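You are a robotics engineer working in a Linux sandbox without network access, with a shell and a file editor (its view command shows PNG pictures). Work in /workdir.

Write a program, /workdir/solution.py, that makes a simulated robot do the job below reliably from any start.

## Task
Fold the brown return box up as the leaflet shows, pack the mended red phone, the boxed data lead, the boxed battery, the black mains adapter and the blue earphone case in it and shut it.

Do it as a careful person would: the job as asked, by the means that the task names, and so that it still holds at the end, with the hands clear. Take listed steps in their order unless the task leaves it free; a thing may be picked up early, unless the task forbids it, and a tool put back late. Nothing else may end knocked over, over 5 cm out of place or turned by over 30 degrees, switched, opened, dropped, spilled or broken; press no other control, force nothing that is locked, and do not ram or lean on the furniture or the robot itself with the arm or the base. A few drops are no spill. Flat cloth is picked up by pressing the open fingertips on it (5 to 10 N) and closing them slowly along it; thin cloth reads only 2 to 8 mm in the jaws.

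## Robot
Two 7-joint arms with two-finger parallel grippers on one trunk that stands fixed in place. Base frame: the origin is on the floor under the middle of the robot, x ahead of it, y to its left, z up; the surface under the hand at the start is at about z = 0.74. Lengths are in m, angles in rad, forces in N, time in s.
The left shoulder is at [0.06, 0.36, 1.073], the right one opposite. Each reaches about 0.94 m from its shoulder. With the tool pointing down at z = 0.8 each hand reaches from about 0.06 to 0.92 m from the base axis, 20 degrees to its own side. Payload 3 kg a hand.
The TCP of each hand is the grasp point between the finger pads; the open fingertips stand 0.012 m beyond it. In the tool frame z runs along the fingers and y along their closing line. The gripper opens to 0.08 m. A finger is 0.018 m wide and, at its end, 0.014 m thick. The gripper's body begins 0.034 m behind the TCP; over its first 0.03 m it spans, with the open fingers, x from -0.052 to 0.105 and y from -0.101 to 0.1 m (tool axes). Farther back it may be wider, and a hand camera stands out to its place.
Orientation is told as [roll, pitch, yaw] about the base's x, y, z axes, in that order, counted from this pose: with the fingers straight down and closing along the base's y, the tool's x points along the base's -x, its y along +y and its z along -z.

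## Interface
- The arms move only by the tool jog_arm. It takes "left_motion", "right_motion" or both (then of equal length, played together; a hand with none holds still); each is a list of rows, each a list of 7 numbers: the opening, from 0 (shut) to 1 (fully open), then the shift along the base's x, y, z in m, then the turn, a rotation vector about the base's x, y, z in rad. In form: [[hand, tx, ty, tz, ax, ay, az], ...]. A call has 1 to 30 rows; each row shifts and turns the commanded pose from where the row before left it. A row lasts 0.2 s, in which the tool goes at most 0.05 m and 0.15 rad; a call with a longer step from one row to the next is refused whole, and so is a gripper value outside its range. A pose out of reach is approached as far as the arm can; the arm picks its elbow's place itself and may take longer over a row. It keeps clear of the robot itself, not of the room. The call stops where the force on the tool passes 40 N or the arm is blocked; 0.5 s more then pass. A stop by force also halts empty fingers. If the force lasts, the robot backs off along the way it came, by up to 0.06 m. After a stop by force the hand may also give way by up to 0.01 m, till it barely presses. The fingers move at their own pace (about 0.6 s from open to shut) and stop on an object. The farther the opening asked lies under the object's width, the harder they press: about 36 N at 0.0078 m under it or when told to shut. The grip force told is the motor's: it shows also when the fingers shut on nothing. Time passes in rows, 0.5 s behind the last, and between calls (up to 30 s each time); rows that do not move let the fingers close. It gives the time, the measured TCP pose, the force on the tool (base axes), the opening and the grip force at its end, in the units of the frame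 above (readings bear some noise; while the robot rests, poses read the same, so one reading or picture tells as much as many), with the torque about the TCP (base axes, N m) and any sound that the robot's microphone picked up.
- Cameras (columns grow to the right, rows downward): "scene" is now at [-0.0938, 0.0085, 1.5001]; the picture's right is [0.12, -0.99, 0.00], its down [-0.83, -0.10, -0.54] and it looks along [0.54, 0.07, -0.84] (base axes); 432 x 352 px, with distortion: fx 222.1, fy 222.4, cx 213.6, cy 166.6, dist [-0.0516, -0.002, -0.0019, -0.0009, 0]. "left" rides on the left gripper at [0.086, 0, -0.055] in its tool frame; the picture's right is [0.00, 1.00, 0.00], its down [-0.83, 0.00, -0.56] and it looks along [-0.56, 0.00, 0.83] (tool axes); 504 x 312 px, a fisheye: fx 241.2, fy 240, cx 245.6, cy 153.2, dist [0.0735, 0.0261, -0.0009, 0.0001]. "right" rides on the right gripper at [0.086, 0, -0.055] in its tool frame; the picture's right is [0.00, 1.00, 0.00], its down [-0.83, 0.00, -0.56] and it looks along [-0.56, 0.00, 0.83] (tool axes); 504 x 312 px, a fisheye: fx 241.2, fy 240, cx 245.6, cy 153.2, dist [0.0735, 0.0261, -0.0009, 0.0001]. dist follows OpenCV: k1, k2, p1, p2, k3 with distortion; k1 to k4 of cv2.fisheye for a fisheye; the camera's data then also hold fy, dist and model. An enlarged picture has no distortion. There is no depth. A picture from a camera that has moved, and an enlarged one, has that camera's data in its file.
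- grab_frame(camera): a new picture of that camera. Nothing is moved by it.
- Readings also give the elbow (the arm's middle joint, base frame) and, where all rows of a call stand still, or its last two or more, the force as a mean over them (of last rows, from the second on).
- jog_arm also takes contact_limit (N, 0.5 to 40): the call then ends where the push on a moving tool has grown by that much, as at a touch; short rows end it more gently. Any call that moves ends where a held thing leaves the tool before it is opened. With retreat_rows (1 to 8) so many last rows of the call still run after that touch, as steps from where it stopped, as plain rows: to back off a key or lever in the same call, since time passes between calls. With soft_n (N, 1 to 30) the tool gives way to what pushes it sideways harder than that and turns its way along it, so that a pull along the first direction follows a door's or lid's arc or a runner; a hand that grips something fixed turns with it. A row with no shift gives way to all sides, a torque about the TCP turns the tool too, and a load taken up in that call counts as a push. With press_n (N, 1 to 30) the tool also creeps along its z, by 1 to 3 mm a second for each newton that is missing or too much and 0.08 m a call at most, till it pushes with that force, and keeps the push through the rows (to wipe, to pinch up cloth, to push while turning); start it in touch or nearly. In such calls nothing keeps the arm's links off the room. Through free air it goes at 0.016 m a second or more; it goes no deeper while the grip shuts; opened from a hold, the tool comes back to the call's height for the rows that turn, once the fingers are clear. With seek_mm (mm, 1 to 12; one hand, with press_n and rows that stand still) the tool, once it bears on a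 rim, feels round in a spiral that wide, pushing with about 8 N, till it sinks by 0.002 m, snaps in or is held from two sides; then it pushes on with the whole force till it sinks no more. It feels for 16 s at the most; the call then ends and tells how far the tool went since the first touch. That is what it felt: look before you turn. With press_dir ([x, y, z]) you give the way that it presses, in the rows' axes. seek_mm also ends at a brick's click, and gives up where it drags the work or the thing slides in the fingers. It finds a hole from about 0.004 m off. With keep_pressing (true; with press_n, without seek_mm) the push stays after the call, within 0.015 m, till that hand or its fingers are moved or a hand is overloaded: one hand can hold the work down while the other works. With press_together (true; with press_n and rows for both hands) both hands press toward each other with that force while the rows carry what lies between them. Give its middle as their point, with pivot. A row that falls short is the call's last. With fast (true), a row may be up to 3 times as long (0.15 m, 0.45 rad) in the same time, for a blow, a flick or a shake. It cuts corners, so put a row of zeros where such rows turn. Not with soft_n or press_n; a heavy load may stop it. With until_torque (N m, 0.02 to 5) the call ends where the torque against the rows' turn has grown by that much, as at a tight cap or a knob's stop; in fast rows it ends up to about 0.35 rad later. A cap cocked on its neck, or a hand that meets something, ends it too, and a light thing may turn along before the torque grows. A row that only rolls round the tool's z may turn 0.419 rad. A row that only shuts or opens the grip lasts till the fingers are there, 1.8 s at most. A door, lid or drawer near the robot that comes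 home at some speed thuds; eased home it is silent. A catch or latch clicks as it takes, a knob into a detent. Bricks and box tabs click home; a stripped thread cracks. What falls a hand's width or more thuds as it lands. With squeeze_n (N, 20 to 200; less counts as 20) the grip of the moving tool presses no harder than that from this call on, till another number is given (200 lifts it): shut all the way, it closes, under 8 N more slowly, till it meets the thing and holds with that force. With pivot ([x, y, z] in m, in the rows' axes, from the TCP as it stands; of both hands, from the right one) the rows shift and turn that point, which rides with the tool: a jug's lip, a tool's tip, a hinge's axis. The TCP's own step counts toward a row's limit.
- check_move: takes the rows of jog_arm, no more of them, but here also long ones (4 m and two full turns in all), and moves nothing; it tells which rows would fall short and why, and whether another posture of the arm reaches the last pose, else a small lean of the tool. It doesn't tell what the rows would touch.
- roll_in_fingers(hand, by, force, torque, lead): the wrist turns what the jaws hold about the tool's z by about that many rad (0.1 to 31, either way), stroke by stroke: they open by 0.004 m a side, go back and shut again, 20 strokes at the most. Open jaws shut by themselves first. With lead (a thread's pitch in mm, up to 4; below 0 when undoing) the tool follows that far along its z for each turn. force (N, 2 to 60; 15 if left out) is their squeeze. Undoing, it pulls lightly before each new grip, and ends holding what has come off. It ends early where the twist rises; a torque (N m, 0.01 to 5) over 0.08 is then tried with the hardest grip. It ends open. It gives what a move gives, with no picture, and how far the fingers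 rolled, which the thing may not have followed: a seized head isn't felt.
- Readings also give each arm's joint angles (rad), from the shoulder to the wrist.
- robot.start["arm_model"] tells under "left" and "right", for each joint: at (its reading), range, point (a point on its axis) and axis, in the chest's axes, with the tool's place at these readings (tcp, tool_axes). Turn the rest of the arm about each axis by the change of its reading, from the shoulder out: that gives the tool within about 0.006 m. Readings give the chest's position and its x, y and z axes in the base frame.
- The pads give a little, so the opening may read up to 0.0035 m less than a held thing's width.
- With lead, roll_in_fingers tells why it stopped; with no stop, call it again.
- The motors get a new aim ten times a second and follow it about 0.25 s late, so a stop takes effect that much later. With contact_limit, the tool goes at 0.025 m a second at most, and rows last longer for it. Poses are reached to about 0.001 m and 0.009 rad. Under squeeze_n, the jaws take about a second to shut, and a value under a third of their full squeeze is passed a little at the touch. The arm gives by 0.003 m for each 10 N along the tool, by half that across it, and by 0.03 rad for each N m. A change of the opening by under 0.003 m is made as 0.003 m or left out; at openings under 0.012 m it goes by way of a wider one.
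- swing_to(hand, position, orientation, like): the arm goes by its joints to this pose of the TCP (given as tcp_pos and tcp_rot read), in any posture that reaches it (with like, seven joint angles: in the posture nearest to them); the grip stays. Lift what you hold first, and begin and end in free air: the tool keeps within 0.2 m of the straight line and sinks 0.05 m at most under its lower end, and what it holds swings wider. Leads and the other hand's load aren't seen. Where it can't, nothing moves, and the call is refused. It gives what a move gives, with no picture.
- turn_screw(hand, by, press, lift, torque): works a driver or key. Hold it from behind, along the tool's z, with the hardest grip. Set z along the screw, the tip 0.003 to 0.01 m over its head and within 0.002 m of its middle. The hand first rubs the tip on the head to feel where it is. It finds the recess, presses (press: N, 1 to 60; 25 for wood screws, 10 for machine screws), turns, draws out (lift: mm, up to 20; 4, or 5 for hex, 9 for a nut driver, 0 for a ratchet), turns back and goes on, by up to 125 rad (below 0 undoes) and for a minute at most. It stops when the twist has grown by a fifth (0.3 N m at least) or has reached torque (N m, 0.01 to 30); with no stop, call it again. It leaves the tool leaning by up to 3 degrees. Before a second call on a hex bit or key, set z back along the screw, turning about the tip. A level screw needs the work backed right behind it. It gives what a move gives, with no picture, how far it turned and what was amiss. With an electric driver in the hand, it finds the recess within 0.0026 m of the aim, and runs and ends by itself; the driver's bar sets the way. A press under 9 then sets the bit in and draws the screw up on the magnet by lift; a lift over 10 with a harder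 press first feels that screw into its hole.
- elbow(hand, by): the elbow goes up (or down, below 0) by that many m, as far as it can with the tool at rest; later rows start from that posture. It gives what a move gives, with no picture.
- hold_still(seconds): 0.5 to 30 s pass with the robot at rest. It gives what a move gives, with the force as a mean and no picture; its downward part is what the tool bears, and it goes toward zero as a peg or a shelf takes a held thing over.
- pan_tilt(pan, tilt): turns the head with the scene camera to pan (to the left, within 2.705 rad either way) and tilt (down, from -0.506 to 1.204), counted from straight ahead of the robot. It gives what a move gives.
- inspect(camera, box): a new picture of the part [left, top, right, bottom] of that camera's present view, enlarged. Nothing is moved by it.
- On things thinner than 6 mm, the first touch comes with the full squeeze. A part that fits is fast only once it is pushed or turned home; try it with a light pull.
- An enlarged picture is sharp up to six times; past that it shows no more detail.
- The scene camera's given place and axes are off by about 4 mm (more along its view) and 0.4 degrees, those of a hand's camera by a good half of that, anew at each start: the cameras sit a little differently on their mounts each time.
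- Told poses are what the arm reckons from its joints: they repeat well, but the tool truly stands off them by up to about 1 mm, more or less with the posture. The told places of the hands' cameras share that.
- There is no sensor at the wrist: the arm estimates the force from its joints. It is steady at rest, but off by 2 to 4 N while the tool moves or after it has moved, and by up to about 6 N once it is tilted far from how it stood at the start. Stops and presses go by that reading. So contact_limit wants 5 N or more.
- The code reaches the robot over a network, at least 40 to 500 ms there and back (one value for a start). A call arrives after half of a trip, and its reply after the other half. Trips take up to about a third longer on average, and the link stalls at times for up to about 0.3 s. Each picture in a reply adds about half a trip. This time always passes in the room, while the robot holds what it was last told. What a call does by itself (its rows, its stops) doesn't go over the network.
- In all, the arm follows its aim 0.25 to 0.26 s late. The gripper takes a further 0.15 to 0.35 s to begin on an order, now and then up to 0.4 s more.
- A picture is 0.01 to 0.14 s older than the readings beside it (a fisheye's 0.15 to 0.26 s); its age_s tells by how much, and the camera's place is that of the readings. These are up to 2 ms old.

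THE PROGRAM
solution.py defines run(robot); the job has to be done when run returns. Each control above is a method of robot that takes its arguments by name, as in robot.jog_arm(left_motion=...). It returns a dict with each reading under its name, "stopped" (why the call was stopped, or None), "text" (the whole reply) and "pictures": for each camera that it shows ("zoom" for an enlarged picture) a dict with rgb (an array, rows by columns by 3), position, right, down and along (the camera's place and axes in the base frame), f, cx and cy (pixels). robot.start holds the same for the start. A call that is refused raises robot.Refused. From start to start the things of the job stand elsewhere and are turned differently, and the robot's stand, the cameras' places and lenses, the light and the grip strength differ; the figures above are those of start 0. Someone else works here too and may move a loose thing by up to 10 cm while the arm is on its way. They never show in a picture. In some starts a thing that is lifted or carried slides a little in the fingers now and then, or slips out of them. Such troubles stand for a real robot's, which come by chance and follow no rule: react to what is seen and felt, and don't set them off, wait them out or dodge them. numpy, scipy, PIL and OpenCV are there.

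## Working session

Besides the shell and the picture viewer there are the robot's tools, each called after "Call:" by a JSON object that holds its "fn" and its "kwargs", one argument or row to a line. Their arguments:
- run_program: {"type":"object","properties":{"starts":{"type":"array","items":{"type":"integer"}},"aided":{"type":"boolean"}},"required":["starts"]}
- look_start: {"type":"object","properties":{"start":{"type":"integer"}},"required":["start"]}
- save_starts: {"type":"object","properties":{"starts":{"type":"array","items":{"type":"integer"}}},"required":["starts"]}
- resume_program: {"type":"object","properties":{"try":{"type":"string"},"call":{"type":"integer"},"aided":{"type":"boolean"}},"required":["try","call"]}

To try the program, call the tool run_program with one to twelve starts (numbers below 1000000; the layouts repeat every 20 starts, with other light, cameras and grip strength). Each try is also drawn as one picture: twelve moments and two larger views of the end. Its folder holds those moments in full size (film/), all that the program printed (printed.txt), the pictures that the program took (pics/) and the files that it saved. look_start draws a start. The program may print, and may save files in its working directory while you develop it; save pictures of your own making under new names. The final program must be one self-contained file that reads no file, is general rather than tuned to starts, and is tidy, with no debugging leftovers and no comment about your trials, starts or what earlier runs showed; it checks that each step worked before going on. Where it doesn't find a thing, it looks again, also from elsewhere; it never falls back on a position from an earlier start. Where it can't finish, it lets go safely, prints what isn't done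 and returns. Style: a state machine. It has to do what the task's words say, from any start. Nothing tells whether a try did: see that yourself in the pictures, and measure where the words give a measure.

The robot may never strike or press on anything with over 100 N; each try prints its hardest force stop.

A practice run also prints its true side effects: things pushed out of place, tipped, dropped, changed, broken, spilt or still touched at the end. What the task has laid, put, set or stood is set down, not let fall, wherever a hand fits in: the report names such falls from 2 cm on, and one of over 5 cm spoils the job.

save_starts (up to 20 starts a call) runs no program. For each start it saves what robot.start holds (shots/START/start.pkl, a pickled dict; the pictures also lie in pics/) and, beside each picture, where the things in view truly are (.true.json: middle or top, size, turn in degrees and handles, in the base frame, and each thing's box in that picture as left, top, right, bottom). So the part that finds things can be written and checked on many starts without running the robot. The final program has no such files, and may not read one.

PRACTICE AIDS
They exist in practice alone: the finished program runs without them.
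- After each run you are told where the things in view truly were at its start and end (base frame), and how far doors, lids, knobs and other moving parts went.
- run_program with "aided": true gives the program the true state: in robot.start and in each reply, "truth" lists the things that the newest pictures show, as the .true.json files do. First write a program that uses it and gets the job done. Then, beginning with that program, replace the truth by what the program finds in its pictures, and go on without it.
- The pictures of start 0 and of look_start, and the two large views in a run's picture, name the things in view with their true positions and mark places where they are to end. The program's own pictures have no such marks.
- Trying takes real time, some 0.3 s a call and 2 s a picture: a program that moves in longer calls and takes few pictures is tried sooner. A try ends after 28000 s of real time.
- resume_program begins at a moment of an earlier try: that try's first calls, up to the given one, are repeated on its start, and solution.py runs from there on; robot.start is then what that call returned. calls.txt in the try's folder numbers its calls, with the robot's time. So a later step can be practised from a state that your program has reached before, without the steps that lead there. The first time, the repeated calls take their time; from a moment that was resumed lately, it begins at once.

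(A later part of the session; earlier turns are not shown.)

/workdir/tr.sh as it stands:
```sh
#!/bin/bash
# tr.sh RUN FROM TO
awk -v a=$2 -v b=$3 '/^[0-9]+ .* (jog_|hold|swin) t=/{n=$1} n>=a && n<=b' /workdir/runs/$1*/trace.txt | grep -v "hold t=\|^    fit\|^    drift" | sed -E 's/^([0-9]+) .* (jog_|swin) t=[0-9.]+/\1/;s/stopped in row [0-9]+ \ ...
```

Call:
{"fn": "run_program", "kwargs": {
  "starts": [1,2,3,4,5,6,7,9],
  "aided": true
}}

```text
start 1: the program ran to its end; ended at 576 s after 344 calls; force stops 0; side effects: return box is still touched; return box roll is still touched; picture: runs/082_start1/film.png
truly, at the start (base frame, m): brown return box middle [0.523, 0.237, 0.741], turned 20.0 degrees; mended red phone middle [0.376, -0.093, 0.752], turned -90.0 degrees; brown return box inside top [0.522, 0.239, 0.743], turned 20.0 degrees; boxed data lead middle [0.451, -0.075, 0.752], turned -90.0 degrees; boxed battery middle [0.525, -0.113, 0.752], turned -90.0 degrees; black mains adapter middle [0.596, -0.069, 0.754], turned -90.0 degrees; blue earphone case middle [0.646, -0.131, 0.753], turned -90.0 degrees; brown return box front wall middle [0.565, 0.122, 0.741], turned to -0.0 degrees (shut 90.0, open 0.0); brown return box wall top middle [0.577, 0.091, 0.741], turned to -0.0 degrees (shut 90.0, open 0.0); brown return box right side middle [0.656, 0.286, 0.741], turned to 0.0 degrees (shut 90.0, open 0.0); brown return box back wall middle [0.481, 0.352, 0.741], turned to -0.0 degrees (shut 90.0, open 0.0); brown return box left side middle [0.389, 0.188, 0.741], turned to 0.0 degrees (shut 90.0, open 0.0); brown return box inner wall middle [0.588, 0.059, 0.741], turned to -0.0 degrees (shut 90.0, open 0.0); brown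 return box right front ear middle [0.697, 0.176, 0.741], turned to -0.0 degrees (shut 90.0, open 0.0); brown return box left front ear middle [0.43, 0.078, 0.741], turned to -0.0 degrees (shut 90.0, open 0.0); brown return box right back ear middle [0.616, 0.397, 0.741], turned to 0.0 degrees (shut 90.0, open 0.0)
truly, at the end (base frame, m): brown return box middle [0.514, 0.248, 0.741], turned 0.0 degrees; mended red phone middle [0.376, -0.093, 0.752], turned -90.0 degrees; brown return box inside top [0.514, 0.25, 0.743], turned 0.0 degrees; boxed data lead middle [0.451, -0.075, 0.752], turned -90.0 degrees; boxed battery middle [0.525, -0.113, 0.752], turned -90.0 degrees; black mains adapter middle [0.596, -0.069, 0.754], turned -90.0 degrees; blue earphone case middle [0.646, -0.131, 0.753], turned -90.0 degrees; brown return box back wall middle [0.513, 0.37, 0.741], turned to 0.0 degrees (shut 90.0, open 0.0); brown return box left back ear middle [0.424, 0.333, 0.778], turned to 95.4 degrees (shut 90.0, open 0.0); brown return box right back ear middle [0.604, 0.335, 0.778], turned to 93.5 degrees (shut 90.0, open 0.0); brown return box left side middle [0.395, 0.248, 0.771], turned to 76.6 degrees (shut 90.0, open 0.0); brown return box wall top middle [0.514, 0.127, 0.798], turned to 35.4 degrees (shut 90.0, open 0.0); brown return box front wall middle [0.514, 0.141, 0.768], turned to 60.4 degrees (shut 90.0, open 0.0); grey goods tray middle [0.508, -0.093, 0.744], turned -90.0 degrees; brown return box right front ear middle [0.604, 0.159, 0.778], turned to 88.4 degrees (shut 90.0, open 0.0); brown return box inner wall middle [0.514, 0.156, 0.81], turned to 68.2 degrees (shut 90.0, open 0.0)
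truly, parts that move: brown return box front wall turns from 90 (shut) to 0 (open) degrees: -0 at the start, -0 to 93.9 on the way, 60.4 at the end; brown return box wall top turns from 90 (shut) to 0 (open) degrees: -0 at the start, -1.3 to 65.2 on the way, 35.4 at the end; brown return box right side turns from 90 (shut) to 0 (open) degrees: 0 at the start, 0 to 144.8 on the way, 76.3 at the end; brown return box back wall turns from 90 (shut) to 0 (open) degrees: -0 at the start, -0.8 to 0.8 on the way, 0 at the end; brown return box left side turns from 90 (shut) to 0 (open) degrees: 0 at the start, 0 to 145.3 on the way, 76.6 at the end; brown return box inner wall turns from 90 (shut) to 0 (open) degrees: -0 at the start, -0.9 to 120.5 on the way, 68.2 at the end; brown return box right front ear turns from 90 (shut) to 0 (open) degrees: -0 at the start, -21.3 to 172 on the way, 88.4 at the end; brown return box left front ear turns from 90 (shut) to 0 (open) degrees: -0 at the start, -22.4 to 172 on the way, 87.2 at the end
!! 7 roll the front wall over @280: the tabs didn't click home
!! 7 roll the front wall over @318: the card's edge wasn't felt
!! 7 roll the front wall over @343: the card's edge wasn't felt
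   q [0.04, 0.421, 0.08, 2.519, 0.771, 0.239, -0.634] [0.33, 0.864, 0.325, 1.66, -0.213, 0.806, 0.717]
   {'lbe': 95.4, 'rbe': 93.5, 'ls': 76.6, 'wt': 35.4, 'fw': 60.4, 'rfe': 88.4, 'iw': 68.2}
end state 7/18 calls 344 clock 575.6 real 974

start 2: the program ran to its end; ended at 466 s after 277 calls; force stops 0; side effects: return box is still touched; return box roll is still touched; picture: runs/082_start2/film.png
truly, at the start (base frame, m): brown return box middle [0.523, 0.264, 0.741], turned -9.0 degrees; mended red phone middle [0.376, -0.093, 0.752], turned -90.0 degrees; brown return box inside top [0.523, 0.265, 0.743], turned -9.0 degrees; boxed data lead middle [0.451, -0.075, 0.752], turned -90.0 degrees; boxed battery middle [0.525, -0.113, 0.752], turned -90.0 degrees; black mains adapter middle [0.596, -0.069, 0.754], turned -90.0 degrees; blue earphone case middle [0.646, -0.131, 0.753], turned -90.0 degrees; brown return box left side middle [0.382, 0.287, 0.741], turned to 0.0 degrees (shut 90.0, open 0.0); brown return box front wall middle [0.503, 0.143, 0.741], turned to -0.0 degrees (shut 90.0, open 0.0); brown return box back wall middle [0.543, 0.384, 0.741], turned to -0.0 degrees (shut 90.0, open 0.0); brown return box left front ear middle [0.363, 0.171, 0.741], turned to -0.0 degrees (shut 90.0, open 0.0); brown return box left back ear middle [0.402, 0.403, 0.741], turned to 0.0 degrees (shut 90.0, open 0.0); brown return box wall top middle [0.497, 0.11, 0.741], turned to -0.0 degrees (shut 90.0, open 0.0); white charging lead middle [0.617, -0.21, 0.742]; grey goods tray middle [0.508, -0.093, 0.744], turned -90.0 degrees; brown return box inner wall middle [0.491, 0.077, 0.741], turned to -0.0 degrees (shut 90.0, open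 0.0)
truly, at the end (base frame, m): brown return box middle [0.516, 0.254, 0.741], turned 0.0 degrees; mended red phone middle [0.376, -0.093, 0.752], turned -90.0 degrees; brown return box inside top [0.516, 0.255, 0.743], turned 0.0 degrees; boxed data lead middle [0.451, -0.075, 0.752], turned -90.0 degrees; boxed battery middle [0.525, -0.113, 0.752], turned -90.0 degrees; black mains adapter middle [0.596, -0.069, 0.754], turned -90.0 degrees; blue earphone case middle [0.646, -0.131, 0.753], turned -90.0 degrees; brown return box back wall middle [0.515, 0.376, 0.741], turned to 0.0 degrees (shut 90.0, open 0.0); brown return box left back ear middle [0.424, 0.34, 0.778], turned to 91.8 degrees (shut 90.0, open 0.0); brown return box right back ear middle [0.605, 0.343, 0.778], turned to 89.1 degrees (shut 90.0, open 0.0); brown return box left side middle [0.396, 0.253, 0.771], turned to 75.3 degrees (shut 90.0, open 0.0); brown return box wall top middle [0.516, 0.132, 0.798], turned to 37.8 degrees (shut 90.0, open 0.0); brown return box front wall middle [0.516, 0.147, 0.768], turned to 60.2 degrees (shut 90.0, open 0.0); brown return box right front ear middle [0.606, 0.165, 0.778], turned to 88.2 degrees (shut 90.0, open 0.0); grey goods tray middle [0.508, -0.093, 0.744], turned -90.0 degrees; brown return box inner wall middle [0.516, 0.146, 0.828], turned to 18.0 degrees (shut 90.0, open 0.0)
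truly, parts that move: brown return box left side turns from 90 (shut) to 0 (open) degrees: 0 at the start, 0 to 142.8 on the way, 75.3 at the end; brown return box front wall turns from 90 (shut) to 0 (open) degrees: -0 at the start, -0 to 91.3 on the way, 60.2 at the end; brown return box back wall turns from 90 (shut) to 0 (open) degrees: -0 at the start, -0.6 to 0.8 on the way, 0 at the end; brown return box left front ear turns from 90 (shut) to 0 (open) degrees: -0 at the start, -16.5 to 172 on the way, 88.4 at the end; brown return box left back ear turns from 90 (shut) to 0 (open) degrees: 0 at the start, -16.5 to 172 on the way, 91.8 at the end; brown return box wall top turns from 90 (shut) to 0 (open) degrees: -0 at the start, -1.3 to 66.6 on the way, 37.8 at the end; brown return box inner wall turns from 90 (shut) to 0 (open) degrees: -0 at the start, -0.9 to 38.9 on the way, 18 at the end; brown return box left lid wing turns from 90 (shut) to 0 (open) degrees: 0 at the start, 0 to 0 on the way, 0 at the end
!! 7 roll the front wall over @248: a hand fell short of its aim
!! 7 roll the front wall over @251: a hand fell short of its aim
!! 7 roll the front wall over @276: the card's edge wasn't felt
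   q [0.0, 0.426, 0.103, 2.517, 0.77, 0.241, -0.651] [0.346, 0.878, 0.319, 1.63, -0.204, 0.82, 0.716]
   {'lbe': 91.8, 'rbe': 89.1, 'ls': 75.3, 'wt': 37.8, 'fw': 60.2, 'rfe': 88.2, 'iw': 18.0}
end state 7/18 calls 277 clock 466.0 real 771

start 3: the program ran to its end; ended at 559 s after 343 calls; force stops 0; side effects: return box is still touched; return box roll is still touched; picture: runs/082_start3/film.png
truly, at the start (base frame, m): brown return box middle [0.499, 0.213, 0.741], turned -8.0 degrees; mended red phone middle [0.406, -0.09, 0.752], turned -89.0 degrees; brown return box inside top [0.499, 0.215, 0.743], turned -8.0 degrees; boxed data lead middle [0.481, -0.071, 0.752], turned -89.0 degrees; boxed battery middle [0.555, -0.108, 0.752], turned -89.0 degrees; black mains adapter middle [0.626, -0.063, 0.754], turned -89.0 degrees; blue earphone case middle [0.677, -0.124, 0.753], turned -89.0 degrees; grey goods tray middle [0.538, -0.088, 0.744], turned -89.0 degrees; white charging lead middle [0.667, -0.21, 0.742]; brown return box back wall middle [0.516, 0.334, 0.741], turned to -0.0 degrees (shut 90.0, open 0.0); brown return box right side middle [0.639, 0.193, 0.741], turned to 0.0 degrees (shut 90.0, open 0.0); brown return box front wall middle [0.481, 0.092, 0.741], turned to -0.0 degrees (shut 90.0, open 0.0); brown return box right back ear middle [0.656, 0.31, 0.741], turned to 0.0 degrees (shut 90.0, open 0.0); brown return box left side middle [0.358, 0.234, 0.741], turned to -0.0 degrees (shut 90.0, open 0.0); brown return box wall top middle [0.476, 0.059, 0.741], turned to -0.0 degrees (shut 90.0, open 0.0); black charging lead middle [0.667, -0.334, 0.742]
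truly, at the end (base frame, m): brown return box middle [0.517, 0.253, 0.741], turned 0.0 degrees; mended red phone middle [0.406, -0.09, 0.752], turned -89.0 degrees; brown return box inside top [0.517, 0.255, 0.743], turned 0.0 degrees; boxed data lead middle [0.481, -0.071, 0.752], turned -89.0 degrees; boxed battery middle [0.555, -0.108, 0.752], turned -89.0 degrees; black mains adapter middle [0.626, -0.063, 0.754], turned -89.0 degrees; blue earphone case middle [0.677, -0.124, 0.753], turned -89.0 degrees; brown return box back wall middle [0.517, 0.375, 0.741], turned to 0.0 degrees (shut 90.0, open 0.0); brown return box left back ear middle [0.427, 0.341, 0.778], turned to 91.0 degrees (shut 90.0, open 0.0); brown return box right back ear middle [0.608, 0.341, 0.778], turned to 89.1 degrees (shut 90.0, open 0.0); grey goods tray middle [0.538, -0.088, 0.744], turned -89.0 degrees; brown return box wall top middle [0.517, 0.128, 0.796], turned to 36.9 degrees (shut 90.0, open 0.0); brown return box left side middle [0.398, 0.253, 0.771], turned to 75.9 degrees (shut 90.0, open 0.0); brown return box front wall middle [0.517, 0.144, 0.767], turned to 56.2 degrees (shut 90.0, open 0.0); brown return box right front ear middle [0.607, 0.163, 0.778], turned to 87.4 degrees (shut 90.0, open 0.0); brown return box inner wall middle [0.517, 0.156, 0.809], turned to 67.7 degrees (shut 90.0, open 0.0)
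truly, parts that move: brown return box back wall turns from 90 (shut) to 0 (open) degrees: -0 at the start, -0.4 to 0.6 on the way, 0 at the end; brown return box right side turns from 90 (shut) to 0 (open) degrees: 0 at the start, 0 to 144.1 on the way, 75.9 at the end; brown return box front wall turns from 90 (shut) to 0 (open) degrees: -0 at the start, -0 to 92.3 on the way, 56.2 at the end; brown return box right back ear turns from 90 (shut) to 0 (open) degrees: 0 at the start, -19.4 to 169.8 on the way, 89.1 at the end; brown return box left side turns from 90 (shut) to 0 (open) degrees: -0 at the start, -0 to 143.7 on the way, 75.9 at the end; brown return box wall top turns from 90 (shut) to 0 (open) degrees: -0 at the start, -1.3 to 67.1 on the way, 36.9 at the end; brown return box left lid wing turns from 90 (shut) to 0 (open) degrees: 0 at the start, 0 to 0 on the way, 0 at the end; brown return box lid flap turns from 90 (shut) to 0 (open) degrees: 0 at the start, 0 to 0 on the way, 0 at the end
!! 7 roll the front wall over @279: the tabs didn't click home
!! 7 roll the front wall over @317: the card's edge wasn't felt
!! 7 roll the front wall over @342: the card's edge wasn't felt
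   q [-0.058, 0.431, 0.148, 2.513, 0.661, 0.23, -0.578] [0.353, 0.86, 0.302, 1.656, -0.178, 0.805, 0.7]
   {'lbe': 91.0, 'rbe': 89.1, 'wt': 36.9, 'ls': 75.9, 'fw': 56.2, 'rfe': 87.4, 'iw': 67.7}
end state 7/18 calls 343 clock 558.2 real 957

start 4: the program ran to its end; ended at 451 s after 285 calls; force stops 0; side effects: return box is still touched; return box roll is still touched; picture: runs/082_start4/film.png
truly, at the start (base frame, m): brown return box middle [0.491, 0.185, 0.741], turned 3.0 degrees; mended red phone middle [0.376, -0.143, 0.752], turned -90.0 degrees; brown return box inside top [0.49, 0.187, 0.743], turned 3.0 degrees; boxed data lead middle [0.451, -0.125, 0.752], turned -90.0 degrees; boxed battery middle [0.525, -0.163, 0.752], turned -90.0 degrees; black mains adapter middle [0.596, -0.119, 0.754], turned -90.0 degrees; blue earphone case middle [0.646, -0.181, 0.753], turned -90.0 degrees; brown return box right side middle [0.632, 0.193, 0.741], turned to 0.0 degrees (shut 90.0, open 0.0); white charging lead middle [0.617, -0.26, 0.742]; black charging lead middle [0.617, -0.384, 0.742]; brown return box right front ear middle [0.639, 0.076, 0.741], turned to -0.0 degrees (shut 90.0, open 0.0); brown return box right back ear middle [0.626, 0.311, 0.741], turned to 0.0 degrees (shut 90.0, open 0.0); brown return box front wall middle [0.498, 0.063, 0.741], turned to -0.0 degrees (shut 90.0, open 0.0); grey goods tray middle [0.508, -0.143, 0.744], turned -90.0 degrees; box leaflet middle [0.819, 0.099, 0.873], turned -92.0 degrees; brown return box back wall middle [0.484, 0.307, 0.741], turned to -0.0 degrees (shut 90.0, open 0.0)
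truly, at the end (base frame, m): brown return box middle [0.512, 0.197, 0.741], turned 0.0 degrees; mended red phone middle [0.376, -0.143, 0.752], turned -90.0 degrees; brown return box inside top [0.512, 0.198, 0.743], turned 0.0 degrees; boxed data lead middle [0.451, -0.125, 0.752], turned -90.0 degrees; boxed battery middle [0.525, -0.163, 0.752], turned -90.0 degrees; black mains adapter middle [0.596, -0.119, 0.754], turned -90.0 degrees; blue earphone case middle [0.646, -0.181, 0.753], turned -90.0 degrees; brown return box back wall middle [0.512, 0.319, 0.741], turned to 0.0 degrees (shut 90.0, open 0.0); brown return box left back ear middle [0.422, 0.284, 0.778], turned to 91.3 degrees (shut 90.0, open 0.0); brown return box right back ear middle [0.603, 0.282, 0.778], turned to 96.9 degrees (shut 90.0, open 0.0); brown return box left side middle [0.393, 0.196, 0.771], turned to 75.6 degrees (shut 90.0, open 0.0); brown return box wall top middle [0.513, 0.074, 0.797], turned to 36.8 degrees (shut 90.0, open 0.0); brown return box front wall middle [0.513, 0.089, 0.768], turned to 58.8 degrees (shut 90.0, open 0.0); grey goods tray middle [0.508, -0.143, 0.744], turned -90.0 degrees; brown return box right front ear middle [0.603, 0.11, 0.778], turned to 92.2 degrees (shut 90.0, open 0.0); brown return box inner wall middle [0.513, 0.091, 0.826], turned to 27.3 degrees (shut 90.0, open 0.0)
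truly, parts that move: brown return box right side turns from 90 (shut) to 0 (open) degrees: 0 at the start, 0 to 144.5 on the way, 75.8 at the end; brown return box right front ear turns from 90 (shut) to 0 (open) degrees: -0 at the start, -20.4 to 172 on the way, 92.2 at the end; brown return box right back ear turns from 90 (shut) to 0 (open) degrees: 0 at the start, -20.3 to 172 on the way, 96.9 at the end; brown return box front wall turns from 90 (shut) to 0 (open) degrees: -0 at the start, -0 to 89.5 on the way, 58.8 at the end; brown return box back wall turns from 90 (shut) to 0 (open) degrees: -0 at the start, -0.4 to 0.8 on the way, 0 at the end; brown return box lid flap turns from 90 (shut) to 0 (open) degrees: 0 at the start, 0 to 0 on the way, 0 at the end; brown return box lid turns from 90 (shut) to 0 (open) degrees: 0 at the start, 0 to 0.2 on the way, 0 at the end; brown return box left lid wing turns from 90 (shut) to 0 (open) degrees: 0 at the start, 0 to 0 on the way, 0 at the end
!! 7 roll the front wall over @257: a hand fell short of its aim
!! 7 roll the front wall over @261: a hand fell short of its aim
!! 7 roll the front wall over @284: the card's edge wasn't felt
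   q [-0.056, 0.44, 0.26, 2.534, 0.559, 0.168, -0.37] [0.251, 0.787, 0.319, 1.803, -0.201, 0.744, 0.654]
   {'lbe': 91.3, 'rbe': 96.9, 'ls': 75.6, 'wt': 36.8, 'fw': 58.9, 'rfe': 92.2, 'iw': 27.3}
end state 7/18 calls 285 clock 451.2 real 757

start 5: the program ran to its end; ended at 670 s after 347 calls; force stops 0; side effects: return box is still touched; return box roll is still touched; picture: runs/082_start5/film.png
truly, at the start (base frame, m): brown return box middle [0.454, 0.137, 0.741], turned -8.0 degrees; mended red phone middle [0.326, -0.193, 0.752], turned -90.0 degrees; brown return box inside top [0.455, 0.138, 0.743], turned -8.0 degrees; boxed data lead middle [0.401, -0.175, 0.752], turned -90.0 degrees; boxed battery middle [0.475, -0.213, 0.752], turned -90.0 degrees; black mains adapter middle [0.546, -0.169, 0.754], turned -90.0 degrees; blue earphone case middle [0.596, -0.231, 0.753], turned -90.0 degrees; grey goods tray middle [0.458, -0.193, 0.744], turned -90.0 degrees; brown return box right side middle [0.595, 0.117, 0.741], turned to 0.0 degrees (shut 90.0, open 0.0); brown return box back wall middle [0.471, 0.258, 0.741], turned to -0.0 degrees (shut 90.0, open 0.0); white charging lead middle [0.567, -0.31, 0.742]; brown return box right back ear middle [0.611, 0.234, 0.741], turned to 0.0 degrees (shut 90.0, open 0.0); brown return box front wall middle [0.438, 0.015, 0.741], turned to -0.0 degrees (shut 90.0, open 0.0); brown return box right front ear middle [0.579, 0.001, 0.741], turned to -0.0 degrees (shut 90.0, open 0.0); brown return box wall top middle [0.433, -0.018, 0.741], turned to -0.0 degrees (shut 90.0, open 0.0); brown return box left side middle [0.314, 0.156, 0.741], turned to 0.0 degrees (shut 90.0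, open 0.0)
truly, at the end (base frame, m): brown return box middle [0.513, 0.151, 0.741], turned 0.0 degrees; mended red phone middle [0.326, -0.193, 0.752], turned -90.0 degrees; brown return box inside top [0.513, 0.153, 0.743], turned 0.0 degrees; boxed data lead middle [0.401, -0.175, 0.752], turned -90.0 degrees; boxed battery middle [0.475, -0.213, 0.752], turned -90.0 degrees; black mains adapter middle [0.546, -0.169, 0.754], turned -90.0 degrees; blue earphone case middle [0.596, -0.231, 0.753], turned -90.0 degrees; brown return box back wall middle [0.512, 0.273, 0.741], turned to 0.0 degrees (shut 90.0, open 0.0); brown return box left back ear middle [0.423, 0.234, 0.777], turned to 98.5 degrees (shut 90.0, open 0.0); brown return box right back ear middle [0.601, 0.237, 0.778], turned to 95.3 degrees (shut 90.0, open 0.0); brown return box wall top middle [0.514, 0.023, 0.794], turned to 37.1 degrees (shut 90.0, open 0.0); brown return box left side middle [0.395, 0.15, 0.772], turned to 78.4 degrees (shut 90.0, open 0.0); brown return box front wall middle [0.514, 0.041, 0.766], turned to 52.7 degrees (shut 90.0, open 0.0); brown return box right front ear middle [0.603, 0.062, 0.778], turned to 86.3 degrees (shut 90.0, open 0.0); brown return box inner wall middle [0.514, 0.051, 0.807], turned to 71.0 degrees (shut 90.0, open 0.0); brown return box right side middle [0.631, 0.152, 0.771], turned to 77.8 degrees (shut 90.0, open 0.0)
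truly, parts that move: brown return box right side turns from 90 (shut) to 0 (open) degrees: 0 at the start, 0 to 144.8 on the way, 77.8 at the end; brown return box back wall turns from 90 (shut) to 0 (open) degrees: -0 at the start, -0.5 to 1 on the way, 0 at the end; brown return box right back ear turns from 90 (shut) to 0 (open) degrees: 0 at the start, -21.1 to 167 on the way, 95.3 at the end; brown return box front wall turns from 90 (shut) to 0 (open) degrees: -0 at the start, -0 to 93.9 on the way, 52.7 at the end; brown return box right front ear turns from 90 (shut) to 0 (open) degrees: -0 at the start, -21.2 to 168.5 on the way, 86.3 at the end; brown return box wall top turns from 90 (shut) to 0 (open) degrees: -0 at the start, -1.1 to 65.6 on the way, 37.1 at the end; brown return box left side turns from 90 (shut) to 0 (open) degrees: 0 at the start, 0 to 145.5 on the way, 78.4 at the end; brown return box lid flap turns from 90 (shut) to 0 (open) degrees: -0 at the start, -0 to -0 on the way, 0 at the end
!! 7 roll the front wall over @283: the tabs didn't click home
!! 7 roll the front wall over @319: the card's edge wasn't felt
!! 7 roll the front wall over @346: the card's edge wasn't felt
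   q [-0.131, 0.478, 0.38, 2.531, 0.243, 0.11, -0.026] [0.175, 0.733, 0.311, 1.913, -0.141, 0.663, 0.515]
   {'lbe': 98.5, 'rbe': 95.3, 'wt': 37.1, 'ls': 78.4, 'fw': 52.7, 'rfe': 86.3, 'iw': 71.0, 'rs': 77.8}
end state 7/18 calls 347 clock 669.0 real 1134

start 6: the program ran to its end; ended at 591 s after 343 calls; force stops 0; side effects: return box is still touched; return box roll is still touched; picture: runs/082_start6/film.png
truly, at the start (base frame, m): brown return box middle [0.516, 0.126, 0.741], turned -18.0 degrees; mended red phone middle [0.376, -0.193, 0.752], turned -90.0 degrees; brown return box inside top [0.517, 0.128, 0.743], turned -18.0 degrees; boxed data lead middle [0.451, -0.175, 0.752], turned -90.0 degrees; boxed battery middle [0.525, -0.213, 0.752], turned -90.0 degrees; black mains adapter middle [0.596, -0.169, 0.754], turned -90.0 degrees; blue earphone case middle [0.646, -0.231, 0.753], turned -90.0 degrees; black charging lead middle [0.617, -0.434, 0.742]; white charging lead middle [0.617, -0.31, 0.742]; grey goods tray middle [0.508, -0.193, 0.744], turned -90.0 degrees; white charging lead middle [0.617, -0.558, 0.742]; round pin plug middle [0.72, -0.408, 0.744], turned -90.0 degrees; wide plug middle [0.717, -0.336, 0.744], turned -90.0 degrees; brown return box back wall middle [0.553, 0.243, 0.741], turned to -0.0 degrees (shut 90.0, open 0.0); wide plug middle [0.717, -0.46, 0.744], turned -90.0 degrees; small flat plug middle [0.716, -0.284, 0.744], turned -90.0 degrees
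truly, at the end (base frame, m): brown return box middle [0.516, 0.155, 0.741], turned 0.0 degrees; mended red phone middle [0.376, -0.193, 0.752], turned -90.0 degrees; brown return box inside top [0.516, 0.157, 0.743], turned 0.0 degrees; boxed data lead middle [0.451, -0.175, 0.752], turned -90.0 degrees; boxed battery middle [0.525, -0.213, 0.752], turned -90.0 degrees; black mains adapter middle [0.596, -0.169, 0.754], turned -90.0 degrees; blue earphone case middle [0.646, -0.231, 0.753], turned -90.0 degrees; brown return box back wall middle [0.516, 0.277, 0.741], turned to 0.0 degrees (shut 90.0, open 0.0); brown return box left back ear middle [0.426, 0.241, 0.778], turned to 94.9 degrees (shut 90.0, open 0.0); brown return box right back ear middle [0.606, 0.24, 0.778], turned to 96.6 degrees (shut 90.0, open 0.0); brown return box wall top middle [0.516, 0.036, 0.799], turned to 35.9 degrees (shut 90.0, open 0.0); brown return box left side middle [0.398, 0.155, 0.771], turned to 76.6 degrees (shut 90.0, open 0.0); brown return box front wall middle [0.516, 0.05, 0.769], turned to 63.2 degrees (shut 90.0, open 0.0); brown return box right front ear middle [0.606, 0.066, 0.778], turned to 88.9 degrees (shut 90.0, open 0.0); grey goods tray middle [0.508, -0.193, 0.744], turned -90.0 degrees; brown return box inner wall middle [0.516, 0.066, 0.81], turned to 66.9 degrees (shut 90.0, open 0.0)
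truly, parts that move: brown return box back wall turns from 90 (shut) to 0 (open) degrees: -0 at the start, -0.7 to 0.6 on the way, 0 at the end; brown return box left lid wing turns from 90 (shut) to 0 (open) degrees: 0 at the start, 0 to 0 on the way, 0 at the end; brown return box lid flap turns from 90 (shut) to 0 (open) degrees: 0 at the start, 0 to 0 on the way, 0 at the end; brown return box lid turns from 90 (shut) to 0 (open) degrees: 0 at the start, 0 to 0.2 on the way, 0 at the end; brown return box left back ear turns from 90 (shut) to 0 (open) degrees: 0 at the start, -19.1 to 172 on the way, 94.9 at the end; brown return box left side turns from 90 (shut) to 0 (open) degrees: 0 at the start, 0 to 144 on the way, 76.6 at the end; brown return box right back ear turns from 90 (shut) to 0 (open) degrees: 0 at the start, -20.9 to 172 on the way, 96.6 at the end; brown return box right side turns from 90 (shut) to 0 (open) degrees: 0 at the start, 0 to 144.7 on the way, 76.8 at the end
!! 7 roll the front wall over @281: the tabs didn't click home
!! 7 roll the front wall over @317: the card's edge wasn't felt
!! 7 roll the front wall over @342: the card's edge wasn't felt
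   q [-0.18, 0.487, 0.393, 2.525, 0.147, 0.12, 0.028] [0.232, 0.749, 0.274, 1.862, -0.171, 0.716, 0.583]
   {'lbe': 94.9, 'rbe': 96.6, 'wt': 35.9, 'ls': 76.6, 'fw': 63.1, 'rfe': 88.9, 'iw': 66.9}
end state 7/18 calls 343 clock 590.4 real 1005

start 7: the program ran to its end; ended at 469 s after 288 calls; force stops 1, the hardest at 43 N; side effects: return box is still touched; return box roll is still touched; picture: runs/082_start7/film.png
truly, at the start (base frame, m): brown return box middle [0.582, 0.201, 0.741], turned 33.0 degrees; mended red phone middle [0.476, -0.143, 0.752], turned -90.0 degrees; brown return box inside top [0.581, 0.203, 0.743], turned 33.0 degrees; boxed data lead middle [0.551, -0.125, 0.752], turned -90.0 degrees; boxed battery middle [0.625, -0.163, 0.752], turned -90.0 degrees; black mains adapter middle [0.696, -0.119, 0.754], turned -90.0 degrees; blue earphone case middle [0.746, -0.181, 0.753], turned -90.0 degrees; brown return box right side middle [0.702, 0.278, 0.741], turned to -0.0 degrees (shut 90.0, open 0.0); brown return box front wall middle [0.649, 0.098, 0.741], turned to -0.0 degrees (shut 90.0, open 0.0); brown return box right front ear middle [0.765, 0.179, 0.741], turned to -0.0 degrees (shut 90.0, open 0.0); brown return box wall top middle [0.667, 0.07, 0.741], turned to -0.0 degrees (shut 90.0, open 0.0); brown return box back wall middle [0.516, 0.304, 0.741], turned to -0.0 degrees (shut 90.0, open 0.0); brown return box right back ear middle [0.638, 0.377, 0.741], turned to 0.0 degrees (shut 90.0, open 0.0); brown return box inner wall middle [0.685, 0.042, 0.741], turned to -0.0 degrees (shut 90.0, open 0.0); brown return box left side middle [0.463, 0.124, 0.741], turned to 0.0 degrees (shut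 90.0, open 0.0); brown return box left front ear middle [0.527, 0.025, 0.741], turned to -0.0 degrees (shut 90.0, open 0.0)
truly, at the end (base frame, m): brown return box middle [0.526, 0.199, 0.741], turned 0.0 degrees; mended red phone middle [0.476, -0.143, 0.752], turned -90.0 degrees; brown return box inside top [0.526, 0.201, 0.743], turned 0.0 degrees; boxed data lead middle [0.551, -0.125, 0.752], turned -90.0 degrees; boxed battery middle [0.625, -0.163, 0.752], turned -90.0 degrees; black mains adapter middle [0.696, -0.119, 0.754], turned -90.0 degrees; blue earphone case middle [0.746, -0.181, 0.753], turned -90.0 degrees; brown return box back wall middle [0.526, 0.321, 0.741], turned to 0.0 degrees (shut 90.0, open 0.0); brown return box left back ear middle [0.436, 0.285, 0.778], turned to 94.9 degrees (shut 90.0, open 0.0); brown return box right back ear middle [0.616, 0.287, 0.778], turned to 90.8 degrees (shut 90.0, open 0.0); grey goods tray middle [0.608, -0.143, 0.744], turned -90.0 degrees; brown return box wall top middle [0.527, 0.076, 0.797], turned to 37.5 degrees (shut 90.0, open 0.0); brown return box left side middle [0.407, 0.199, 0.771], turned to 75.9 degrees (shut 90.0, open 0.0); brown return box front wall middle [0.527, 0.092, 0.768], turned to 59.0 degrees (shut 90.0, open 0.0); brown return box right front ear middle [0.617, 0.112, 0.778], turned to 91.3 degrees (shut 90.0, open 0.0); brown return box inner wall middle [0.527, 0.09, 0.828], turned to 19.4 degrees (shut 90.0, open 0.0)
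truly, parts that move: brown return box right side turns from 90 (shut) to 0 (open) degrees: -0 at the start, -0 to 144.4 on the way, 75.9 at the end; brown return box front wall turns from 90 (shut) to 0 (open) degrees: -0 at the start, -0 to 91.7 on the way, 59 at the end; brown return box right front ear turns from 90 (shut) to 0 (open) degrees: -0 at the start, -20.1 to 172 on the way, 91.3 at the end; brown return box wall top turns from 90 (shut) to 0 (open) degrees: -0 at the start, -1.3 to 66.4 on the way, 37.5 at the end; brown return box back wall turns from 90 (shut) to 0 (open) degrees: -0 at the start, -0.6 to 0.5 on the way, 0 at the end; brown return box right back ear turns from 90 (shut) to 0 (open) degrees: 0 at the start, -20.1 to 172 on the way, 90.8 at the end; brown return box inner wall turns from 90 (shut) to 0 (open) degrees: -0 at the start, -0.9 to 40.9 on the way, 19.4 at the end; brown return box left side turns from 90 (shut) to 0 (open) degrees: 0 at the start, 0 to 144.8 on the way, 75.9 at the end
!! 7 roll the front wall over @248: a hand fell short of its aim
!! 7 roll the front wall over @262: stopped in row 7 (right hand): the force on the tool passed its limit at 43 N (the readings are from after the stop); the commanded pose is now the me
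!! 7 roll the front wall over @287: the card's edge wasn't felt
   q [-0.211, 0.475, 0.353, 2.508, 0.295, 0.164, -0.188] [0.211, 0.833, 0.361, 1.737, -0.257, 0.78, 0.677]
   {'lbe': 94.9, 'rbe': 90.8, 'wt': 37.5, 'ls': 75.9, 'fw': 58.9, 'rfe': 91.3, 'iw': 19.4}
end state 7/18 calls 288 clock 468.6 real 798

start 9: the program ran to its end; ended at 483 s after 291 calls; force stops 1, the hardest at 43 N; side effects: return box is still touched; return box roll is still touched; picture: runs/082_start9/film.png
truly, at the start (base frame, m): brown return box middle [0.426, 0.219, 0.741], turned -9.0 degrees; mended red phone middle [0.326, -0.093, 0.752], turned -90.0 degrees; brown return box inside top [0.427, 0.22, 0.743], turned -9.0 degrees; boxed data lead middle [0.401, -0.075, 0.752], turned -90.0 degrees; boxed battery middle [0.475, -0.113, 0.752], turned -90.0 degrees; black mains adapter middle [0.546, -0.069, 0.754], turned -90.0 degrees; blue earphone case middle [0.596, -0.131, 0.753], turned -90.0 degrees; box leaflet middle [0.774, 0.215, 0.873], turned -86.0 degrees; white charging lead middle [0.567, -0.21, 0.742]; black charging lead middle [0.567, -0.334, 0.742]; wide plug middle [0.667, -0.236, 0.744], turned -90.0 degrees; brown return box right back ear middle [0.586, 0.311, 0.741], turned to 0.0 degrees (shut 90.0, open 0.0); round pin plug middle [0.67, -0.308, 0.744], turned -90.0 degrees; brown return box right side middle [0.567, 0.195, 0.741], turned to 0.0 degrees (shut 90.0, open 0.0); small flat plug middle [0.666, -0.184, 0.744], turned -90.0 degrees; wide plug middle [0.667, -0.36, 0.744], turned -90.0 degrees
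truly, at the end (base frame, m): brown return box middle [0.508, 0.254, 0.741], turned 0.0 degrees; mended red phone middle [0.326, -0.093, 0.752], turned -90.0 degrees; brown return box inside top [0.508, 0.256, 0.743], turned 0.0 degrees; boxed data lead middle [0.401, -0.075, 0.752], turned -90.0 degrees; boxed battery middle [0.475, -0.113, 0.752], turned -90.0 degrees; black mains adapter middle [0.546, -0.069, 0.754], turned -90.0 degrees; blue earphone case middle [0.596, -0.131, 0.753], turned -90.0 degrees; brown return box back wall middle [0.508, 0.376, 0.741], turned to 0.0 degrees (shut 90.0, open 0.0); brown return box left back ear middle [0.418, 0.341, 0.778], turned to 92.6 degrees (shut 90.0, open 0.0); brown return box right back ear middle [0.598, 0.339, 0.778], turned to 95.9 degrees (shut 90.0, open 0.0); brown return box wall top middle [0.509, 0.132, 0.797], turned to 38.2 degrees (shut 90.0, open 0.0); brown return box left side middle [0.389, 0.254, 0.771], turned to 75.7 degrees (shut 90.0, open 0.0); brown return box front wall middle [0.509, 0.147, 0.768], turned to 59.2 degrees (shut 90.0, open 0.0); brown return box right front ear middle [0.599, 0.168, 0.778], turned to 93.6 degrees (shut 90.0, open 0.0); brown return box inner wall middle [0.509, 0.146, 0.827], turned to 20.7 degrees (shut 90.0, open 0.0); brown return box right side middle [0.627, 0.254, 0.771], turned to 76.4 degrees (shut 90.0, open 0.0)
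truly, parts that move: brown return box right back ear turns from 90 (shut) to 0 (open) degrees: 0 at the start, -22.3 to 172 on the way, 95.9 at the end; brown return box right side turns from 90 (shut) to 0 (open) degrees: 0 at the start, 0 to 145.3 on the way, 76.4 at the end; brown return box lid flap turns from 90 (shut) to 0 (open) degrees: 0 at the start, 0 to 0 on the way, 0 at the end; brown return box lid turns from 90 (shut) to 0 (open) degrees: 0 at the start, 0 to 0.2 on the way, -0 at the end; brown return box left lid wing turns from 90 (shut) to 0 (open) degrees: 0 at the start, 0 to 0 on the way, 0 at the end; brown return box right lid wing turns from 90 (shut) to 0 (open) degrees: 0 at the start, 0 to 0.2 on the way, 0.2 at the end; brown return box back wall turns from 90 (shut) to 0 (open) degrees: -0 at the start, -0.9 to 0.9 on the way, 0 at the end; brown return box left back ear turns from 90 (shut) to 0 (open) degrees: 0 at the start, -19 to 172 on the way, 92.6 at the end
!! 7 roll the front wall over @251: a hand fell short of its aim
!! 7 roll the front wall over @265: stopped in row 7 (right hand): the force on the tool passed its limit at 43 N (the readings are from after the stop); the commanded pose is now the me
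!! 7 roll the front wall over @290: the card's edge wasn't felt
   q [-0.33, 0.442, 0.358, 2.569, 0.347, 0.161, -0.342] [0.314, 0.866, 0.353, 1.669, -0.236, 0.805, 0.742]
   {'lbe': 92.6, 'rbe': 95.9, 'wt': 38.2, 'ls': 75.7, 'fw': 59.2, 'rfe': 93.6, 'iw': 20.7, 'rs': 76.4}
end state 7/18 calls 291 clock 482.8 real 792
```

```bash
cd /workdir; for d in runs/082*; do echo $d; grep -h "peek\|^7 roll.*@" $d/trace.txt | head -4; done; ./tr.sh 082_start1 238 282 150
```

```text
runs/082_start1
7 roll the front wall over @186
  peek roll_over fw=93.9 iw=15.5 ls=77.4 rfe=113.9 rs=77.5 wt=53.3 box 0.7 0.9 0.2
  peek seat_ears fw=87.4 iw=14.4 ls=84.4 rfe=95.8 rs=83.3 wt=64.9 box 0.7 0.9 0.2
  peek fold_inner_wall fw=90.4 iw=118.4 lfe=90.0 rfe=90.0 rs=87.9 wt=61.2 box 0.7 -1.1 -0.4
runs/082_start2
7 roll the front wall over @183
  peek roll_over fw=91.2 iw=15.7 ls=75.6 rfe=110.3 rs=76.4 wt=54.6 box 3.2 1.5 0.6
  peek seat_ears fw=85.0 iw=15.0 ls=84.3 rfe=89.2 rs=83.8 wt=66.3 box 3.2 1.5 0.6
runs/082_start3
7 roll the front wall over @183
  peek roll_over fw=92.3 iw=17.2 ls=76.9 rfe=111.4 rs=77.2 wt=53.4 box 1.6 1.2 0.7
  peek seat_ears fw=85.0 iw=16.6 ls=84.4 rfe=94.1 rs=83.2 wt=66.7 box 1.6 1.2 0.1
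  peek fold_inner_wall fw=90.1 iw=114.0 lfe=89.7 rfe=89.7 rs=88.1 wt=65.9 box 1.6 -0.8 -0.5
runs/082_start4
7 roll the front wall over @192
  peek roll_over fw=89.5 iw=18.2 ls=76.0 rfe=108.5 rs=76.2 wt=54.9 box 2.0 2.2 -0.0
  peek seat_ears fw=82.9 iw=20.1 ls=83.0 rfe=93.6 rs=81.9 wt=64.7 box 2.0 2.2 -0.0
runs/082_start5
7 roll the front wall over @191
  peek roll_over fw=93.8 iw=16.9 ls=79.0 rfe=112.3 rs=79.0 wt=53.9 box 0.2 2.0 -0.2
  peek seat_ears fw=87.3 iw=15.3 ls=83.2 rfe=92.8 rs=83.8 wt=64.9 box 1.2 2.0 0.4
  peek fold_inner_wall fw=90.2 iw=115.2 lfe=89.8 rfe=89.8 rs=88.1 wt=64.7 box 1.2 -1.0 -0.2
runs/082_start6
7 roll the front wall over @189
  peek roll_over fw=94.3 iw=16.5 ls=78.4 rfe=114.3 rs=78.7 wt=54.0 box 0.7 0.4 0.0
  peek seat_ears fw=89.0 iw=15.1 ls=84.7 rfe=95.5 rs=84.0 wt=64.8 box 1.7 1.4 0.0
  peek fold_inner_wall fw=90.1 iw=113.0 lfe=89.7 rfe=89.7 rs=88.2 wt=66.9 box 1.7 0.4 0.0
runs/082_start7
7 roll the front wall over @188
  peek roll_over fw=91.7 iw=16.8 ls=76.9 rfe=111.7 rs=76.7 wt=54.7 box 1.2 1.0 0.1
  peek seat_ears fw=85.0 iw=17.1 ls=83.8 rfe=92.1 rs=83.5 wt=66.0 box 1.2 1.0 0.1
runs/082_start9
7 roll the front wall over @189
  peek roll_over fw=91.6 iw=16.3 ls=77.1 rfe=110.9 rs=77.4 wt=55.5 box 0.3 1.9 0.3
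  peek seat_ears fw=84.7 iw=15.7 ls=84.0 rfe=93.8 rs=83.0 wt=67.0 box 0.3 1.9 0.3
238 l[-12.7 89.8 38.] F[0.8 1.3 4.5] w0.7
239 l[-0.7 89.8 63.4] F[1. -0.1 -0.6] w0.7
240 l[-7.2 89.8 49.7] F[0.6 0.8 2.] w0.7
241 l[1.3 89.6 42.9] F[-0.1 0.4 0.7] w0.7
242 l[7.9 89.6 39.6] F[0.3 0.3 2.] w0.7
243 l[12.5 89.7 37.6] F[1.6 0.3 2.9] w0.7
244 l[-1.7 90.1 63.9] F[0.8 0.4 0.2] w0.7
  peek seat_ears fw=87.4 iw=14.4 ls=84.4 rfe=95.8 rs=83.3 wt=64.9 box 0.7 0.9 0.2
246 l[-11.5 99.9 151.] F[0.8 0.8 -0.5] w0.7
247 r[63.4 -74.3 77.9] F[1. 2.4 8.2] w46.5
248 r[63.5 -74.6 65.1] F[-0.2 1.3 8.8] w43.4
249 r[63.9 -76.6 56.2] F[1.5 1.5 7.6] w35.7
250 r[64.9 -77.8 50.4] F[1.1 2. 10.4] w30.4
251 r[63.7 -76.1 38.3] F[1.6 2.2 2.7] w36.4
252 r[63.3 -80.9 36.1] F[0.6 2.6 0.3] w26.9
253 r[63.2 -84.1 36.] F[2.8 0.5 2.3] w12.3
255 r[63.4 -89.6 35.7] F[3.4 1.1 2.2] w8.8
  peek fold_inner_wall fw=90.4 iw=118.4 lfe=90.0 rfe=90.0 rs=87.9 wt=61.2 box 0.7 -1.1 -0.4
257 l[-21.2 78.4 111.1] F[0.2 -0.2 0.4] w0.7
258 l[-21. 77.2 22.9] F[0.1 1.4 0.7] w0.7
259 l[-21. 77.9 17.] F[-2.1 0.2 9.2] w0.3
260 l[-21. 77.9 16.5] F[-1.2 0.4 13.1] w0.3
261 l[-21.1 77.9 16.5] F[-1.1 0.2 13.9] w0.3
262 r[63.2 -90. 35.8] F[4.9 4.9 0.3] w9.1
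263 r[62.8 -90.5 35.6] F[4.6 6.8 -0.1] w9.8
264 r[62.4 -91. 35.8] F[5.2 7.2 0.1] w10.9
265 r[63.3 -90.2 35.8] F[-1.9 -1.9 -0.3] w8.8
266 r[63.9 -89.5 37.8] F[-1.8 -1.5 5.7] w9.1
267 r[64.3 -89.1 37.8] F[-1.5 -5.7 6.1] w9.8
268 r[63.3 -90.1 35.5] F[4.3 6.7 1.] w9.1
269 r[62.5 -91.1 35.6] F[3.6 3.8 0.9] w9.8
270 r[62.5 -91.2 35.8] F[2.9 7.4 0.4] w10.9
271 r[63.2 -90.4 35.9] F[2.3 -2. 1.4] w8.8
272 r[64. -90.1 37.4] F[-0.9 -4.4 2.2] w9.1
273 r[64.2 -89.7 37.8] F[-1.9 -5.2 5.1] w9.8
274 r[62.8 -90.9 35.4] F[5.3 2.6 0.4] w9.1
275 r[62.5 -91.3 35.6] F[1.5 2.8 -0.2] w9.8
276 r[62.4 -91.4 35.7] F[3.4 4.9 -0.2] w10.5
277 r[63. -90.8 35.5] F[-0.9 -2.2 1.4] w8.8
278 r[63.3 -90.4 37.4] F[-1.8 -4.7 4.8] w9.1
279 r[64.1 -89.6 37.8] F[-0.8 -5. 5.] w9.8
280 r[64.4 -88.6 40.1] F[2.2 3.5 1.2] w40.3 right hand out of reach, approached as far as the arm can: row 1 (row 1: the arm is stretched; short by 0.
!! 7 roll the front wall over @280: the tabs didn't click home
281 l[-22.3 77.4 81.7] F[1.9 1.3 -0.2] w0.7
282 r[64.3 -89.7 40.4] F[1.1 1.9 1.4] w60.2
```

```bash
cd /workdir; ./tr.sh 082_start2 236 250 150; grep -h drift runs/082_start2/trace.txt | head -50
```

```text
236 l[-6. 90.9 40.1] F[-1.2 0.4 0.6] w0.0
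237 l[-9.8 90.7 37.5] F[-2.5 1.2 3.2] w0.0
238 l[2.7 91.1 63.4] F[-0.5 1.6 -0.8] w0.0
239 l[-3.4 91.2 49.8] F[-0.3 -0.8 -0.6] w0.0
240 l[4.9 90.8 42.9] F[-1.7 -1.5 -0.2] w0.0
241 l[11.3 90.8 39.5] F[-0.4 -0.7 1.2] w0.0
242 l[15.5 90.6 37.6] F[0.1 -0. 0.4] w0.0
243 l[2.4 91. 63.6] F[0.4 0.1 -0.7] w0.0
  peek seat_ears fw=85.0 iw=15.0 ls=84.3 rfe=89.2 rs=83.8 wt=66.3 box 3.2 1.5 0.6
245 l[-7.6 100.6 150.8] F[0. 1.4 -0.2] w0.0
246 r[58.1 -75.5 77.1] F[0.4 4.1 7.3] w46.6
247 r[58.2 -74. 74.7] F[-2.2 1.3 21.5] w43.0
248 r[58.2 -72.9 74.7] F[-8.1 1.8 36.] w37.1
!! 7 roll the front wall over @248: a hand fell short of its aim
249 l[-8.1 100. 220.7] F[-0.3 -0.2 -2.8] w0.0
250 r[59.7 -72.8 78.4] F[1.9 -0.7 0.2] w56.8
    drift l[-0.5  0.5  0.7] [-0.2 -0.1  0.1] r[-0.5 -0.6  0.4] [0.2 0.1 0.1]
    drift l[ 0.2 -0.1  0.2] [0.1 0.1 0.1]
    drift l[-1.1 -0.   0.5] [ 0.2  0.  -0.2]
    drift l[-1.2 -0.2  1.1] [-0.2 -0.1  0. ]
    drift r[-0.   0.4  1.6] [-0.1 -0.2 -0.1]
    drift r[-0.7  0.4  0.1] [-0.  -0.1 -0.1]
    drift r[-1.1 -0.2  0.8] [ 0.2 -0.2  0.1]
    drift l[-0.8 -0.1  1. ] [-0.2  0.  -0.3] r[-0.2  0.1  0.7] [ 0.  -0.2  0.1]
    drift l[-1.  -0.2  1.8] [-0.1 -0.2 -0.2] r[-1.  -0.2  0.9] [-0.  -0.1 -0.1]
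    drift l[-0.1 -0.6  0.8] [ 0.3 -0.2 -0.2] r[-0.1  0.7  0.9] [ 0.2 -0.1  0.2]
    drift r[-0.5  0.4  0.9] [ 0.1 -0.   0.1]
    drift l[-0.1 -0.7  0.8] [ 0.3 -0.2 -0.2] r[-1.4  0.1  0.8] [0.3 0.  0.1]
    drift l[ 1.2 -0.8  1. ] [ 0.2 -0.2  0.1] r[-1.7 -0.   0.8] [-0.   0.1  0.2]
    drift l[1.6 1.1 1.2] [-0.2 -0.1  0.1] r[-1.5  0.1  0.4] [ 0.  -0.2  0.1]
    drift l[0.6 0.7 0.7] [ 0.1  0.  -0.2] r[-0.6 -0.6  0.4] [-0.1 -0.3 -0. ]
    drift l[1.5 0.7 1.4] [-0.1 -0.3 -0.3] r[-0.9 -1.3  0. ] [ 0.2 -0.  -0. ]
    drift l[0.2 0.2 1.4] [ 0.3  0.1 -0.2] r[-1.6 -2.2  0. ] [-0.4  0.2 -0.3]
    drift l[ 0.8 -0.2  0.5] [ 0.2 -0.  -0.1] r[-1.7 -2.   0.2] [ 0.3 -0.  -0.3]
    drift r[-2.  -1.3  1.2] [-0.1 -0.  -0.3]
    drift l[0.7 0.  0.6] [ 0.2 -0.  -0.1] r[-3.3 -2.5  0.9] [ 0.1  0.1 -0.2]
    drift l[-0.2 -0.9  0.5] [ 0.  -0.3 -0.1] r[-3.2 -2.4  0.5] [ 0.1 -0.2 -0.2]
    drift l[0.9 0.5 0.9] [-0.2 -0.1 -0.4] r[-3.6 -2.1 -0.1] [ 0.   0.3 -0.2]
    drift l[2.5 0.7 0.3] [ 0.3  0.  -0.2] r[-3.3 -1.6  0. ] [-0.4  0.1  0.1]
    drift l[1.6 0.9 1. ] [-0.1 -0.3 -0.4] r[-3.9 -2.   0.6] [-0.2  0.4 -0.1]
    drift l[2.4 1.  1.2] [ 0.  -0.  -0.4] r[-3.9 -1.8  0.7] [-0.1  0.2 -0.2]
    drift l[-1.7 -0.4  1.9] [ 0.1  0.4 -0. ] r[ 1.   0.5 -0.1] [ 0.  -0.  -0.1]
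    drift l[-2.1 -0.9  2.3] [-0.3  0.1 -0.1] r[ 0.3  0.9 -0.7] [-0.3  0.1 -0. ]
```

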